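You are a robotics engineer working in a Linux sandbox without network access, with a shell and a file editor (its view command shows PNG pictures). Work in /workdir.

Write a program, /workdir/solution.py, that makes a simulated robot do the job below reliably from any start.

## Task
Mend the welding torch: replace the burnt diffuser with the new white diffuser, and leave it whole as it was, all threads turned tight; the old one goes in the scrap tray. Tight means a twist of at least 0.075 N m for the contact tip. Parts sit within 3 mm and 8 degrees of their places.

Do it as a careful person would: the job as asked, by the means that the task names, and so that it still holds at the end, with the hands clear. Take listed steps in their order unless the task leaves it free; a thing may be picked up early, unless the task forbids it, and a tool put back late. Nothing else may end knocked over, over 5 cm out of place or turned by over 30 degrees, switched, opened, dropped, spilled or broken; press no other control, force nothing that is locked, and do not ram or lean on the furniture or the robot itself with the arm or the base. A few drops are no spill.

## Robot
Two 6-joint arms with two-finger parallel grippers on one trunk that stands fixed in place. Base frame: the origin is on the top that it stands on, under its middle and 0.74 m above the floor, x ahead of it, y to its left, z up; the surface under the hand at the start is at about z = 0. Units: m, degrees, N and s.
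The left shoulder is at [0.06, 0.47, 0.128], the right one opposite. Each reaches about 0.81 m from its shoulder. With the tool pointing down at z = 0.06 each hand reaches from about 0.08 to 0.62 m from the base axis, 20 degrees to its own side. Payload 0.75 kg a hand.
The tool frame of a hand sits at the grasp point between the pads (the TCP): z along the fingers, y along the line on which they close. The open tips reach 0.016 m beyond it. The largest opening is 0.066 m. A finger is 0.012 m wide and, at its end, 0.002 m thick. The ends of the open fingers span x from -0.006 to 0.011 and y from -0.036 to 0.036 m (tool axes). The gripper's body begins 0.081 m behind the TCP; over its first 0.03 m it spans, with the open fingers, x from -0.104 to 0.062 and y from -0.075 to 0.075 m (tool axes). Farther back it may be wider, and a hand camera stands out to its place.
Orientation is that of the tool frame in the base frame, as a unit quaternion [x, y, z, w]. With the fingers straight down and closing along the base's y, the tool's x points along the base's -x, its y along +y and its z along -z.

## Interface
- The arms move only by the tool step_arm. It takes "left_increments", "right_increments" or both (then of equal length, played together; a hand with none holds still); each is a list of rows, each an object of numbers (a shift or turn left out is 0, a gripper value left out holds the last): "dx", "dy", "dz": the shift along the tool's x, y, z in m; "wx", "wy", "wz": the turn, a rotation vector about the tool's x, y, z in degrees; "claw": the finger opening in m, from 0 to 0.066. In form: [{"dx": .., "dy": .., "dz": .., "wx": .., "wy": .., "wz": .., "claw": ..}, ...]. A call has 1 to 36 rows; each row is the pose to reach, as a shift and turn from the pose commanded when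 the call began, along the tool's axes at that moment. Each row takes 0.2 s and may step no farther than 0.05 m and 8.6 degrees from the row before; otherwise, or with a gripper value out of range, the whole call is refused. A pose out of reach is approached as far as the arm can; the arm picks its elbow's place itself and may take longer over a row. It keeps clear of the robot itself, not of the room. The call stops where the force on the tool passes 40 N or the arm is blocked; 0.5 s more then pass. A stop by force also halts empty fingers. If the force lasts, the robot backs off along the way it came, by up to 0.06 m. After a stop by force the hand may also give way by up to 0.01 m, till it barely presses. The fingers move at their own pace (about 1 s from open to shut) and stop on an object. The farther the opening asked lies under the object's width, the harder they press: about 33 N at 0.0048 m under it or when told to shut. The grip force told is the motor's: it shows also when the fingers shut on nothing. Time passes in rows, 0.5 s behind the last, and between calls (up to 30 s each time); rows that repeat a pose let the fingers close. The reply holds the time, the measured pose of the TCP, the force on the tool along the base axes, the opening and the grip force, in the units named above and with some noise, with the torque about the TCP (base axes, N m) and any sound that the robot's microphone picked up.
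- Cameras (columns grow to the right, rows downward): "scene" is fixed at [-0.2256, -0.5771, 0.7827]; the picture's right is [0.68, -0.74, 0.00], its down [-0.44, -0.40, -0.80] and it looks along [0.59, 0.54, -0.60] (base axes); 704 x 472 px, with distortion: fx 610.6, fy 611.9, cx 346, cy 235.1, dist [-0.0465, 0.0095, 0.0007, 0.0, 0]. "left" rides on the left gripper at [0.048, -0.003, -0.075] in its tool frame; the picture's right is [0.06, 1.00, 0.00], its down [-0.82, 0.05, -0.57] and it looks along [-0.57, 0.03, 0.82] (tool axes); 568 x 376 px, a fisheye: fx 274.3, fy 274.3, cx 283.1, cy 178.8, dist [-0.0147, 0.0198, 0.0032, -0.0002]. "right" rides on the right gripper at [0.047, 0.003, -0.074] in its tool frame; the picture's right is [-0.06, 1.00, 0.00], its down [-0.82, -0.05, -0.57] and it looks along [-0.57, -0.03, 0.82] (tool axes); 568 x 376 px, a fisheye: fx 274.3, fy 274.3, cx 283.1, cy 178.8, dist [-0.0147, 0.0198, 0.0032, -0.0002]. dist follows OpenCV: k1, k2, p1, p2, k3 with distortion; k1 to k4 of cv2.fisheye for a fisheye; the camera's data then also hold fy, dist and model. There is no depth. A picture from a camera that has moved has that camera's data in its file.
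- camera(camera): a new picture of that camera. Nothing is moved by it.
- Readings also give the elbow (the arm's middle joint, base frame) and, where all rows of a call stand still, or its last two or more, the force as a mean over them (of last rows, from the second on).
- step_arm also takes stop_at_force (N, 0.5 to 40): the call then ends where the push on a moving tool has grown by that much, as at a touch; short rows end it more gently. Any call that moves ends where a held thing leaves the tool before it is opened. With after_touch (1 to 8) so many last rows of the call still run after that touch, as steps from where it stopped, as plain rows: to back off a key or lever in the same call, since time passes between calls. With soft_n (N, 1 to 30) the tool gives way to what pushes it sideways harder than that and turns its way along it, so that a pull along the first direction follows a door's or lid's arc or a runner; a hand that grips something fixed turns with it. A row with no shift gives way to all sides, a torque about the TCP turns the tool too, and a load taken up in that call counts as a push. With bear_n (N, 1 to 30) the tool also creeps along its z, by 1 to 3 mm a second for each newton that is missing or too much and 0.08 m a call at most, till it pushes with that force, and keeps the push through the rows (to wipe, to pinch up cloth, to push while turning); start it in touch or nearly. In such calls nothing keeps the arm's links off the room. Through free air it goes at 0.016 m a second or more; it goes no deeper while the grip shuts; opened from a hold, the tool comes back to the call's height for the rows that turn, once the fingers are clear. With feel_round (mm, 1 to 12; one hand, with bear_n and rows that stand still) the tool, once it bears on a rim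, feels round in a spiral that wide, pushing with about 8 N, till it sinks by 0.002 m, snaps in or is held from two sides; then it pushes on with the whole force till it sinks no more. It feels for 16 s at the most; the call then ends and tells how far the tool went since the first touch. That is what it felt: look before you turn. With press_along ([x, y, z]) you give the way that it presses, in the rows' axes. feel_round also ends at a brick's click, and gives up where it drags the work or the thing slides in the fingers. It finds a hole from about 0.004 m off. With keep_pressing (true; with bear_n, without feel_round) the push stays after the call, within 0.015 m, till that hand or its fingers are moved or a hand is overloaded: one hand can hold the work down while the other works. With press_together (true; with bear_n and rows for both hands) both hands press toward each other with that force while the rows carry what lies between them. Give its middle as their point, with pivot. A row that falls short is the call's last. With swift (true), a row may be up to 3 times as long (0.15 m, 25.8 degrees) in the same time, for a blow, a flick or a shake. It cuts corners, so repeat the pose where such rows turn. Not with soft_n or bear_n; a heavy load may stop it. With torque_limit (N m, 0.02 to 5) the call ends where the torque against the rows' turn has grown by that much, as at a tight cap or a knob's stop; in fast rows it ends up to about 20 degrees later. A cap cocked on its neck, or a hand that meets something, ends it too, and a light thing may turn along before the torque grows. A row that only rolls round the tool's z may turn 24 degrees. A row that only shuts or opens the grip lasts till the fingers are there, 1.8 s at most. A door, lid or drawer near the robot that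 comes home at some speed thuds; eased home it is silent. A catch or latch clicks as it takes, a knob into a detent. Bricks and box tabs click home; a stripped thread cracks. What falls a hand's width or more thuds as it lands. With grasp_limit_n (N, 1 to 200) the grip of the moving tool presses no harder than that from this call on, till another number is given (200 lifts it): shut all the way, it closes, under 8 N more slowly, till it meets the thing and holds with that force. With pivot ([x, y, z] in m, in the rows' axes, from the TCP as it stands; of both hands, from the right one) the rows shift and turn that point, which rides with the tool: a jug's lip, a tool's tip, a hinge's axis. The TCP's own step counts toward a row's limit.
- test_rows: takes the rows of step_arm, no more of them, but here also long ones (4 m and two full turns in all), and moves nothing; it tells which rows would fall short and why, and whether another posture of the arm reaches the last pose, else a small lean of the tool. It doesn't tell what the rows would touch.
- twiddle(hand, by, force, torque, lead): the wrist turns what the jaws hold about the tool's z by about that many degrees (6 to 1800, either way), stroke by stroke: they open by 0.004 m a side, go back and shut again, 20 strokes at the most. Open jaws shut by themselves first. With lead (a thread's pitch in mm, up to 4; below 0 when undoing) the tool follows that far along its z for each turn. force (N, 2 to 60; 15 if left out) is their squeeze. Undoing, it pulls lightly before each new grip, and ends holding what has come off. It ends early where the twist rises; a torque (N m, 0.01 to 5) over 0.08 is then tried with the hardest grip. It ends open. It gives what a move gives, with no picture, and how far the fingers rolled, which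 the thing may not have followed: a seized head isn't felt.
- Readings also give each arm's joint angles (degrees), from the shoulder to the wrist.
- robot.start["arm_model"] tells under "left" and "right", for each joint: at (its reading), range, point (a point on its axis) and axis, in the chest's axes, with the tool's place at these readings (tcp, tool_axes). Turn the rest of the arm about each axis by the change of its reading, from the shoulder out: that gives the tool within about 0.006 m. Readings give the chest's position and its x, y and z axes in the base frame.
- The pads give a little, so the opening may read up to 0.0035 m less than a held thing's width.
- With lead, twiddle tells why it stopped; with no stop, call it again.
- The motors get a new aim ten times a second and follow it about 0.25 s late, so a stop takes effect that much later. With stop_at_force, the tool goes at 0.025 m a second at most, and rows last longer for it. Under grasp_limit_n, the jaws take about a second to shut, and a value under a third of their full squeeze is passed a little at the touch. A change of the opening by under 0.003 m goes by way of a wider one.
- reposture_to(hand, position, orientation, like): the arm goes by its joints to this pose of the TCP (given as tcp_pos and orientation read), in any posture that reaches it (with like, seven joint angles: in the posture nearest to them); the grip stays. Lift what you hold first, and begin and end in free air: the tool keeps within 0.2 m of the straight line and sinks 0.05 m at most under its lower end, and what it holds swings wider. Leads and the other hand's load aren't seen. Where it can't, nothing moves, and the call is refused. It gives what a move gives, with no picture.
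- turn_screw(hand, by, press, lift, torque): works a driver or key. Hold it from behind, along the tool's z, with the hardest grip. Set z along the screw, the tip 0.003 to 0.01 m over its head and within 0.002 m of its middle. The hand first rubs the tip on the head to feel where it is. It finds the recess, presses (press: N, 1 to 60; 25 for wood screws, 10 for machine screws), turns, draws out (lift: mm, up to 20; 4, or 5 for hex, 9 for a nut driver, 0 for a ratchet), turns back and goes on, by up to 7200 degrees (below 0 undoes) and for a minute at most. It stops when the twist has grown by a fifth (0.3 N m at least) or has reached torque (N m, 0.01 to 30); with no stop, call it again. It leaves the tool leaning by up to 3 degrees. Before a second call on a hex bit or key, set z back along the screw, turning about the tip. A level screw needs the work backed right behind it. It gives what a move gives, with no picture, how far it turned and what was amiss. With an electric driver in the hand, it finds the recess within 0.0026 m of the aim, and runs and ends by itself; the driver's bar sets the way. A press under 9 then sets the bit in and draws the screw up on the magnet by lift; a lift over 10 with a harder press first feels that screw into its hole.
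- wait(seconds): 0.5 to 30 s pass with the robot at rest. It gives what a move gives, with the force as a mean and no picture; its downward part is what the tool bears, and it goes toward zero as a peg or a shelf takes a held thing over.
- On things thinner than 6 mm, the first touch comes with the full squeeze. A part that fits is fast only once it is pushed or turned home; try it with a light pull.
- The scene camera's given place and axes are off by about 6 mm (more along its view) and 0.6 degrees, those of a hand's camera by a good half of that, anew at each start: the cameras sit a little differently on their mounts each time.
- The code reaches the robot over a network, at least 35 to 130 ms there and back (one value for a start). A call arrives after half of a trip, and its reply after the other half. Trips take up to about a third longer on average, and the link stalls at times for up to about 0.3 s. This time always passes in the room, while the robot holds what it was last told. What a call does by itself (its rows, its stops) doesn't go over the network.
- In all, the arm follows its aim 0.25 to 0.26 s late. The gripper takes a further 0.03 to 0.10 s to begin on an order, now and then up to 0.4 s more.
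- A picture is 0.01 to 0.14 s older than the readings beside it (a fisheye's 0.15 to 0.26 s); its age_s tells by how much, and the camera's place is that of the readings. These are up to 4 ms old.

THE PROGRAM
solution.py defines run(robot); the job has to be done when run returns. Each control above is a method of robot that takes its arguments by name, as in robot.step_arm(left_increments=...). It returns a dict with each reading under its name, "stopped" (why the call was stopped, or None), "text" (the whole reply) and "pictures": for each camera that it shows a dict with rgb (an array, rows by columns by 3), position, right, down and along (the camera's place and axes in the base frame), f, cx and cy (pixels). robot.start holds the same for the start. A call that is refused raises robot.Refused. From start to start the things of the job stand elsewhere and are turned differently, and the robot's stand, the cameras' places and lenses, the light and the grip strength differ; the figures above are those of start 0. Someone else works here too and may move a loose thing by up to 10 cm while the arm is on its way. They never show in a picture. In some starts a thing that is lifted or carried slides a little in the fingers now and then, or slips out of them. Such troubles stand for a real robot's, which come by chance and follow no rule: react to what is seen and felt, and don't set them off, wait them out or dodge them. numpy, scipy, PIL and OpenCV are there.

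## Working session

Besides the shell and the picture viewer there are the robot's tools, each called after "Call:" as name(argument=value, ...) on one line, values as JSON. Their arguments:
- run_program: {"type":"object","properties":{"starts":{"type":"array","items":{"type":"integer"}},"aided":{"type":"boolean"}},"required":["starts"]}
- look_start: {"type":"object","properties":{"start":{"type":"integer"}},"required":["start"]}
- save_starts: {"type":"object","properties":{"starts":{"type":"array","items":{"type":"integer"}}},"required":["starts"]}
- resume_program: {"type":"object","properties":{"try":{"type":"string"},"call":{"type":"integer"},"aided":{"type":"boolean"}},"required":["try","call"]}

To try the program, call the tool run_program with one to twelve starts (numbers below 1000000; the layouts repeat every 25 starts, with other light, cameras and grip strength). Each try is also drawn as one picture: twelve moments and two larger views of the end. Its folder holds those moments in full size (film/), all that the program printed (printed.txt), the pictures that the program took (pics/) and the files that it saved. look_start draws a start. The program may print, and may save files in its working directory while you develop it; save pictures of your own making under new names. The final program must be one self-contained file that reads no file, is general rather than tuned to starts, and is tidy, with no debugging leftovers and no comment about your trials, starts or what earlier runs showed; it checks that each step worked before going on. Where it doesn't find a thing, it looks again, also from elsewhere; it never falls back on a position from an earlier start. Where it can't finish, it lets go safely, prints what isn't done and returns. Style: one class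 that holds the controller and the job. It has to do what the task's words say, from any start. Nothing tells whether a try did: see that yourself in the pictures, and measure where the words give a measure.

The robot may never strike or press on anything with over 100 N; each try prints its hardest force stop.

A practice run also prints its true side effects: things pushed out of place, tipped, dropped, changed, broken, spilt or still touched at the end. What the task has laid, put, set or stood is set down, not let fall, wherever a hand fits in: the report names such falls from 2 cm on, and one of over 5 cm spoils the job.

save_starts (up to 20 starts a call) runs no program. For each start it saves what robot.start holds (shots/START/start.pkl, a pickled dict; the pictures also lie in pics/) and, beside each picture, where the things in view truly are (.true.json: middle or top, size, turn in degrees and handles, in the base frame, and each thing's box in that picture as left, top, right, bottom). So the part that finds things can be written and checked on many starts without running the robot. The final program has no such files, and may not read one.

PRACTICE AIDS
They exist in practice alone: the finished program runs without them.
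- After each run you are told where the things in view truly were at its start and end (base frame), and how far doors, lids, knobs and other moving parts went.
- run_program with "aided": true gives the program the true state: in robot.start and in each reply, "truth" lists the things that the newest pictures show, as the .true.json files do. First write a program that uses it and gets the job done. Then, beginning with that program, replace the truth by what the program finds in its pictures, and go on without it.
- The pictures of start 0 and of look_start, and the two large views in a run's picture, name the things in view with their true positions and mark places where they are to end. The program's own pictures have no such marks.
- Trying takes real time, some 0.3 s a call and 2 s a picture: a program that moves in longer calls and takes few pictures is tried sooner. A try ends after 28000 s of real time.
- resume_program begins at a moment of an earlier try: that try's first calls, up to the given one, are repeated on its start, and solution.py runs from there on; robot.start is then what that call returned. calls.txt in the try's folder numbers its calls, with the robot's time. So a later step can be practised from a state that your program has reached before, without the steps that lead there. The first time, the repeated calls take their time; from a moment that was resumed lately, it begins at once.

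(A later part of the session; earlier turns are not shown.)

```bash
cd /workdir && ls && wc -l src/*
```

```text
dev
final_v1.py
final_v2.py
pics
runs
shots
solution.py
src
src_v1
src_v2
src_v3
src_v4
src_v5
start0
v
   231 src/a_head.py
   295 src/b_arm.py
   244 src/c_vision.py
   201 src/core0.py
    70 src/core1.py
   133 src/d_plan.py
   100 src/devwrap.py
   226 src/e_find.py
   459 src/f_job.py
     4 src/z_tail.py
  1963 total
```

```bash
cd /workdir && cat src/f_job.py
```

```text
    # ---- Handling ----

    def reach_for(self, arm, name, grasp, roll=None):
        """Brings the open fingers round a part, and turns its noted place to suit them. Gives the access used."""
        part, steady = PARTS[name], self.seated(name)
        for _ in range(5):
            place = self.places[name]
            access = self.access(arm, name, place, grasp, True, roll)
            if access is None:
                raise RuntimeError("the %s can't be reached" % name)
            self.go(arm, access.hover, access.opening)
            picture = self.look(arm)
            if not steady and not self.spot(picture, name, place[:3, 3], 0.13):
                raise RuntimeError("the %s is no longer where it was" % name)
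            middle = UP * part.length / 2
            shift = apply(self.places[name], middle) - apply(place, middle)
            along = place[:3, 2] @ self.places[name][:3, 2]
            along = abs(along) if name in (OLD, NEW) else along
            if norm(shift) < 0.005 and along > 0.988 and (picture["sure"] or not steady):
                break
        else:
            raise RuntimeError("the %s couldn't be made out" % name)
        axis = self.places[name][:3, 2]
        turn = np.cross(place[:3, 2], axis * np.sign(place[:3, 2] @ axis)) * UP
        change = frame(apply(self.places[name], middle), rot(turn)) @ frame(-apply(place, middle))
        self.places[name], pose = change @ access.place, change @ access.pose
        self.settle(arm, frame(access.away) @ pose, part.pad, 0.0015)
        arm.way_out = unit(access.away)
        left = self.feed(arm, pose, -0.012 * arm.way_out, part.pad)
        if left > 0.004:
            if not steady:
                del self.places[name]
            raise RuntimeError("the fingers met something on their way to the %s" % name)
        if left > 0.001:
            pose = frame((left + 0.001) * arm.way_out) @ pose
            self.relax(arm)
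        if steady:
            self.look(arm)
        self.settle(arm, pose, part.pad, 0.0007)
        return access

    def grip(self, arm, name):
        """Shuts the fingers on a part and notes how it lies between them."""
        self.jaws(arm, 0.0)
        self.note("grip", name, self.opening(arm))
        if abs(self.opening(arm) - PARTS[name].width) > 0.005:
            self.handled.add(name)
            self.last_seen[name] = self.places.pop(name)[:3, 3] * [1, 1, 0]
            raise RuntimeError("the fingers missed the %s" % name)
        grasp = inv(self.pose(arm)) @ self.places[name]
        arm.grasp = frame((0, -apply(grasp, UP * PARTS[name].hold)[1], 0)) @ grasp

    def lift(self, arm, name, away):
        """Draws a gripped part from its place by a shift. Tells whether it came."""
        arm.part, place = name, self.places.pop(name)
        self.handled.add(name)
        goal = frame(away) @ (place @ inv(arm.grasp) if self.on_torch(place) else self.pose(arm))
        step, force = (0.004, PULL) if name == TIP and self.on_torch(place) else (0.01, 2 * PULL)
        if self.feed(arm, goal, step * unit(away), arm.grasp[:3, 3], force) < 0.003:
            return True
        arm.part, self.places[name] = None, place
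        self.relax(arm)
        return False

    def pick(self, arm, name, grasp):
        access = self.reach_for(arm, name, grasp)
        self.grip(arm, name)
        if not self.lift(arm, name, access.away):
            raise RuntimeError("the %s doesn't come off" % name)

    def hover(self, arm, goal, roll=None):
        """Takes the held part to over its place. Gives the access to it."""
        name = arm.part
        for _ in range(4):
            grasp, access = arm.grasp, self.access(arm, name, goal, arm.grasp, False, roll)
            if access is None:
                raise RuntimeError("the %s can't be brought to its place" % name)
            self.go(arm, access.hover)
            picture = self.look(arm)
            if self.in_tray(goal) and not self.tray_in_place(picture):
                self.check_tray(arm)
                goal = self.scrap_place()
            elif grasp is arm.grasp and norm(self.joints(arm) - access.hover) < 0.2:
                return access
        raise RuntimeError("the %s couldn't be lined up with its place" % name)

    def insert(self, arm, goal, roll=None):
        """Lowers the held part onto the table, or onto or into the torch, till it rests there. Gives that place."""
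        def at(height, offset=(0, 0)):
            return frame(UP * (height - seat)) @ access.place @ frame((*offset, 0)) @ inv(arm.grasp)

        def lower(height, step, offset=(0, 0), force=None):
            return height + self.feed(arm, at(height, offset), -step * UP, arm.grasp[:3, 3], force)

        def draw_back(offset):
            self.feed(arm, at(STEM_TOP + 0.005, offset), 0.005 * UP, arm.grasp[:3, 3])

        name, seat, access = arm.part, goal[2, 3], self.hover(arm, goal, roll)
        beside = (0, 0.005 * (name == TIP))
        self.settle(arm, at(seat + access.away[2], beside), arm.grasp[:3, 3], 0.0015)
        if not self.on_torch(goal):
            if lower(seat + 0.006, 0.012) < seat + 0.008:
                lower(seat - 0.008, 0.003)
            return access.place
        if name == TIP:  # a touch beside the thread's mouth tells how far the tip stands out of the fingers
            lower(STEM_TOP + 0.012, 0.01, beside)
            rim = lower(STEM_TOP - 0.007, 0.004, beside)
            self.note("rim", round((rim - STEM_TOP) * 1e3, 1))
            if rim < STEM_TOP - 0.0055:
                raise RuntimeError("the tip missed the torch")
            arm.grasp = arm.grasp @ frame(UP * (STEM_TOP - rim))
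            draw_back(beside)
        elif lower(STEM_TOP + 0.005, 0.01) > STEM_TOP + 0.009:
            raise RuntimeError("the %s met something over the torch" % name)
        for offset in 0.0015 * np.array([(0, 0), (0, 0), (1, 0), (-1, 0), (0, 1), (0, -1), (2, 0), (-2, 0)]):
            self.look(arm)
            self.settle(arm, at(STEM_TOP + 0.004, offset), arm.grasp[:3, 3], 0.0004)
            if lower(seat - 0.006, 0.003, offset) < STEM_TOP - (0.0018 if name == TIP else 0.012):
                break
            draw_back(offset)
        else:
            raise RuntimeError("the %s doesn't go on" % name)
        if name == NOZZLE and "snap" not in self.now["text"]:
            lower(seat - 0.015, 0.004, force=PUSH)
        return access.place

    def let_go(self, arm, name):
        """Opens the fingers from a part that rests in its place and draws them away."""
        self.relax(arm)
        arm.part = None
        self.jaws(arm, PARTS[name].width + SPARE)
        self.feed(arm, frame(UP * (PARTS[name].length - PARTS[name].hold + 0.024)) @ self.pose(arm), 0.015 * UP)

    def put(self, arm, goal):
        """Sets the held part down and sees where it then is."""
        name, scrapping = arm.part, self.in_tray(goal)
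        if scrapping:
            self.check_tray(arm)
        place = self.insert(arm, self.scrap_place() if scrapping else goal)
        self.note_place(name, place)
        self.let_go(arm, name)
        if not self.spot(self.look(arm), name, place[:3, 3], 0.08):
            self.find(name)
        if scrapping:
            self.check_tray(arm)

    def free_arms(self):
        return [arm for arm in self.arms if not arm.part]

    def carry(self, name, goal, arms):
        """Takes a part to a place with a single grip, if one of the arms can. Tells whether it did."""
        plan = self.plan(arms, name, self.find(name), goal)
        if plan:
            self.note("carry", name, plan.arm.name, plan.lean, round(plan.cost, 2), (goal[:3, 3] * 1e3).round())
            self.pick(plan.arm, name, plan.grasp)
            self.put(plan.arm, goal)
        return bool(plan)

    def fitting_cost(self, **supposed):
        """What it would cost the helper to bring the new diffuser to the torch, with things as supposed."""
        places, self.places = self.places, dict(self.places, **supposed)
        plan = NEW in places and not self.seated(NEW) and self.plan([self.helper], NEW, places[NEW], SEATS[NEW])
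        self.places = places
        return plan.cost if plan else np.inf

    def set_aside(self, name, takers, goal, budget=np.inf):
        """Sets a part on a free spot from which one of the takers can bring it to the goal, if both ways
        together cost less than the budget. A lying part may also be laid another way. Tells whether it did."""
        holder = next((arm for arm in self.arms if arm.part == name), None)
        source = self.pose(holder) @ holder.grasp if holder else self.find(name)
        taking = holder or self.plan(self.free_arms(), name, source)
        if not taking or not holder and taking.cost > budget:
            return False
        options, fitting = [], np.inf if name == NEW else self.fitting_cost()
        for spot in self.free_spots(name, (source[:3, 3] + goal[:3, 3]) / 2, lies(source)):
            there = (self.access(holder, name, spot, holder.grasp, False) if holder
                     else self.plan(self.free_arms(), name, source, spot))
            back = there and self.plan(takers, name, spot, goal)
            if back and (fitting == np.inf or self.fitting_cost(**{name: spot}) < fitting + 0.3):
                options.append((there.cost + back.cost + 0.05 * len(options), spot))
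                if len(options) > min(2 * min(cost for cost, _ in options), 4):
                    break
        cost, spot = min(options, key=lambda option: option[0], default=(np.inf, None))
        if cost >= budget:
            return False
        if holder:
            self.put(holder, spot)
        return bool(holder) or self.carry(name, spot, self.free_arms())

    def ease(self, name, goal, arms):
        """Moves a part to a free spot if its way to the goal is barred for the arms, or much easier from there."""
        plan = self.plan(arms, name, self.find(name), goal)
        if not plan or plan.cost > 1.2:
            self.set_aside(name, arms, goal, plan.cost - 0.4 if plan else np.inf)

    def bring(self, name, goal):
        """Takes a part to a place with the free hands, if need be by way of another. Tells whether it did.
        If there is no way, a loose part is forgotten, so that it will be looked for anew."""
        self.ease(name, goal, self.free_arms())
        brought = self.carry(name, goal, self.free_arms())
        if not brought and not self.seated(name):
            del self.places[name]
        return brought

    # ---- The tip's thread ----

    def roll_room(self, arm, way):
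        """How far the wrist can still roll by whole flats of the tip: undoing for way 1, tightening for -1."""
        return 60 * int((arm.limits[5, 1] - 0.15 - way * self.joints(arm)[5]) / np.radians(60))

    def regrip(self, arm, way):
        """Opens from the tip, rolls back to make room for another stroke that way, and grips it again."""
        self.relax(arm)
        self.jaws(arm, PARTS[TIP].width + 0.011)
        back = -way * self.roll_room(arm, -way)
        self.roll(arm, back)
        self.places[TIP] = self.places[TIP] @ spin(back)
        self.settle(arm, self.places[TIP] @ inv(self.grasp_for(TIP, 0)), PARTS[TIP].pad, 0.001)
        self.grip(arm, TIP)

    def note_turn(self, degrees):
        """Moves the tip's noted place along its thread."""
        height = self.places[TIP][2, 3]
        rise = np.clip(height + PITCH * degrees / 360, SEATS[TIP][2, 3], TIP_LOOSE[2, 3]) - height
        self.places[TIP] = frame(UP * rise) @ self.places[TIP] @ spin(degrees)

    def unscrew(self, arm):
        """Turns the tip out stroke by stroke till it comes with a light pull, and keeps hold of it."""
        loose = not self.home(TIP)
        self.reach_for(arm, TIP, self.grasp_for(TIP, 0), roll=45 if loose else -135)
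        self.grip(arm, TIP)
        if loose and self.roll(arm, -120):  # a thread that has barely taken can block when turned back
            self.note_turn(-120)
        for _ in range(14):
            stroke = self.roll_room(arm, 1)
            if not self.roll(arm, stroke):
                raise RuntimeError("the tip doesn't turn")
            self.note_turn(stroke)
            if self.places[TIP][2, 3] > TIP_LOOSE[2, 3] - 0.0001 and self.lift(arm, TIP, 0.015 * UP):
                return
            self.regrip(arm, 1)
        raise RuntimeError("the tip doesn't come out")

    def wind(self, arm, stroke):
        """Turns the tip in by a stroke, or where it binds in small steps till it is tight. Tells whether it is."""
        start, left = self.joints(arm)[5], stroke
        for _ in range(8):
            if left < 3:
                break
            creeping = not self.roll(arm, -left, pace=6, torque_limit=0.07) or self.twist(arm) > BINDING
            self.note("wind", round(left), creeping, round(np.degrees(self.joints(arm)[5]), 1), round(self.twist(arm), 3))
            for count in range(75 * creeping):
                self.roll(arm, -2)
                self.note("   creep", round(np.degrees(start - self.joints(arm)[5]), 1), round(self.twist(arm), 3))
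                if self.twist(arm) > TIGHT:
                    self.note_turn(np.degrees(self.joints(arm)[5] - start))
                    return True
                if count > 4 and self.twist(arm) < BINDING or self.joints(arm)[5] < arm.limits[5, 0] + 0.08:
                    break
            left = stroke - np.degrees(start - self.joints(arm)[5])
        self.note_turn(left - stroke)
        return False

    def pinch(self, arm, pose):
        """Pinches the diffuser lightly, so that it comes to lie midway between the fingers at a pose."""
        def aside():
            self.note("   line up", (apply(inv(pose) @ self.pose(arm), PARTS[NEW].pad) * 1e3).round(2))
            return abs(apply(inv(pose) @ self.pose(arm), PARTS[NEW].pad)[1])

        for _ in range(20):
            if aside() > 0.00015:
                self.steer(arm, pose, PARTS[NEW].pad)
                continue
            self.jaws(arm, PARTS[NEW].width - 0.003)
            self.note("pinch", self.opening(arm), (apply(inv(pose) @ self.pose(arm), PARTS[NEW].pad) * 1e3).round(2))
            exact = aside() < 0.00022
            self.jaws(arm, PARTS[NEW].width + SPARE)
            if exact:
                return

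    def centre_diffuser(self, arm):
        """Pinches the diffuser from two sides, each time lined up by a grip on the tip, which it ends with."""
        for turn in (90, -90):
            self.roll(arm, turn)
            self.note_turn(turn)
            self.relax(arm)
            held = self.pose(arm)
            lowered = frame(UP * (SEATS[NEW][2, 3] + PARTS[NEW].hold - apply(held, PARTS[NEW].pad)[2])) @ held
            self.jaws(arm, PARTS[NEW].width + SPARE)
            self.feed(arm, lowered, -0.012 * UP)
            self.pinch(arm, lowered)
            self.feed(arm, held, 0.012 * UP)
            self.settle(arm, held, PARTS[TIP].pad, 0.001)
            self.grip(arm, TIP)

    def tighten(self, arm):
        """Turns the gripped tip in till it is tight.

        The first stroke is a short one, so that the last begins well before the tip binds. A diffuser that
        sits off centre lets the tip run on past its seat, so it is centred on the way, and again if need be."""
        for count in range(16):
            tight = self.wind(arm, 240 if count else 120)
            overrun = tight and self.places[TIP][2, 3] < TIP_LOOSE[2, 3] - OVERRUN and count < 12
            if tight and not overrun:
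                return
            if not tight and not count and self.lift(arm, TIP, 0.008 * UP):
                raise RuntimeError("the tip's thread didn't take")
            if overrun:
                self.regrip(arm, 1)
                self.roll(arm, 180)
                self.note_turn(180)
            if overrun or count == 4:
                self.mark("centre")
                self.centre_diffuser(arm)
            self.regrip(arm, -1)
        raise RuntimeError("the tip doesn't get tight")

    def screw_in(self, arm):
        """Starts the tip in its thread and turns it in till it is tight."""
        square = self.grasp_for(TIP, 0)
        if not arm.part and not self.seated(TIP) and not self.bring(TIP, TIP_LOOSE):
            raise RuntimeError("the tip can't be brought back to the torch")
        if arm.part and norm(gap(arm.grasp, square) * [0.04, 0.04, 0, 1, 1, 0.7]) > 0.003:
            self.put(arm, TIP_LOOSE)
        if arm.part:
            self.note_place(TIP, self.insert(arm, TIP_LOOSE, roll=135))
            arm.part = None
        else:
            self.reach_for(arm, TIP, square, roll=135)
            self.grip(arm, TIP)
        self.tighten(arm)
        self.let_go(arm, TIP)
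        if self.places[TIP][2, 3] > SEATS[TIP][2, 3] + 0.002:
            self.unscrew(arm)
            raise RuntimeError("the tip bound before it was home")
        self.tight = True

    # ---- The job ----

    def scrap_place(self):
        return self.find("tray") @ frame(UP * 0.004)

    def in_tray(self, place):
        return "tray" in self.places and (np.abs((inv(self.places["tray"]) @ place)[:2, 3]) < (0.05, 0.06)).all()

    def scrapped(self):
        return OLD in self.places and self.in_tray(self.places[OLD])

    def prepare(self):
        """Makes sure that both arms are calibrated, every thing's place is known and each arm has its task."""
        self.hold_still()
        for arm in self.arms:
            if not arm.tied:
                self.survey(arm)
        for name in ("leaflet", "tray", *PARTS):
            if not any(arm.part == name for arm in self.arms):
                self.find(name)
        if not self.turner:
            self.mark("surveyed")
            ways = [self.access(arm, TIP, SEATS[TIP], self.grasp_for(TIP, 0), True) for arm in self.arms]
            self.turner = self.arms[int(np.argmin([way.cost if way else np.inf for way in ways]))]
            self.helper = self.other(self.turner)
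        for arm in self.arms:
            if arm.part and (arm.part != TIP or arm is self.helper):
                if not self.set_aside(arm.part, self.arms, self.scrap_place() if arm.part == OLD else SEATS[arm.part]):
                    raise RuntimeError("there is no place to set the %s down" % arm.part)

    def swap_diffusers(self):
        """One hand takes the tip out and holds it while the other changes the diffusers."""
        if self.seated(TIP):
            if self.seated(NOZZLE):
                self.ease(NEW, SEATS[NEW], [self.helper])
                self.mark("nozzle")
                if not self.set_aside(NOZZLE, self.arms, SEATS[NOZZLE]):
                    raise RuntimeError("there is no way to take the nozzle off")
            self.ease(NEW, SEATS[NEW], [self.helper])
            self.mark("unscrew")
            self.unscrew(self.turner)
        if self.seated(OLD):
            self.mark("old")
            if not self.carry(OLD, self.scrap_place(), self.free_arms()):
                self.set_aside(OLD, self.arms, self.scrap_place())
        self.mark("new")
        if self.seated(OLD) or not self.bring(NEW, SEATS[NEW]):
            if self.turner.part:
                self.put(self.turner, TIP_LOOSE)
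            raise RuntimeError("one hand alone can't swap the diffusers")
        if not self.home(NEW):
            raise RuntimeError("the new diffuser isn't home")

    def mend(self):
        """Does what is left of the job, from whatever state it is in."""
        self.prepare()
        if not self.home(NEW):
            self.swap_diffusers()
        if not self.tight:
            self.mark("screw")
            self.screw_in(self.turner)
        if not self.home(NOZZLE):
            self.mark("close")
            self.bring(NOZZLE, SEATS[NOZZLE])
        if not self.scrapped():
            self.mark("scrap")
            self.bring(OLD, self.scrap_place())
        if self.undone():
            raise RuntimeError("not done yet: " + self.undone())

    def undone(self):
        steps = {"the new diffuser isn't on": self.home(NEW),
                 "the tip isn't tightened": self.tight,
                 "the nozzle isn't back on": self.tight and self.home(NOZZLE),
                 "the old diffuser isn't in the tray": self.scrapped()}
        return "; ".join(step for step, done in steps.items() if not done)

    def back_off(self, arm):
        """After a step has failed, frees a hand from the work and draws it up. Its posture is shunned from then on."""
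        if arm.bound_for is not None and not arm.resting:
            arm.shunned.append(arm.bound_for)
        self.now = self.robot.wait(seconds=0.5)
        self.attempt(self.check_hold, arm)
        if not arm.resting and self.pose(arm)[2, 3] < 0.26:
            self.relax(arm)
            if not arm.part and self.opening(arm) < 0.03:
                self.jaws(arm, self.opening(arm) + SPARE)
            sleeved = arm.part == NOZZLE and norm(self.pose(arm)[:2, 3]) < 0.02
            goal = frame(arm.way_out * (0.095 if sleeved else 0.045)) @ self.pose(arm)
            self.feed(arm, goal, 0.012 * arm.way_out, force=2 * PULL * sleeved)

    def put_away(self, arm):
        """Sets down what a hand still holds and takes it clear of the work."""
        if arm.part == TIP and not self.seated(NOZZLE):
            self.attempt(self.put, arm, TIP_LOOSE)
        for spot in self.free_spots(arm.part, self.pose(arm)[:3, 3], True) if arm.part else ():
            if arm.part and self.access(arm, arm.part, spot, arm.grasp, False):
                self.attempt(self.put, arm, spot)
        self.rest(arm)

    def attempt(self, step, *arguments):
        """Runs a step. Tells whether it worked, and prints why if it didn't."""
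        try:
            step(*arguments)
        except (RuntimeError, self.robot.Refused) as trouble:
            print("Trouble:", trouble)
            self.troubles.append(str(trouble))
            self.note("trouble", trouble)
            return False
        return True

    def run(self):
        while not self.attempt(self.mend):
            hopeless = self.troubles.count(self.troubles[-1]) > 4 or len(self.troubles) > 20
            for arm in self.arms:
                self.attempt(self.back_off, arm)
            if hopeless:
                break
        for arm in sorted(self.arms, key=lambda arm: arm.resting):
            self.attempt(self.put_away, arm)
        print("Not done: " + self.undone() if self.undone() else "The torch is mended.")
```

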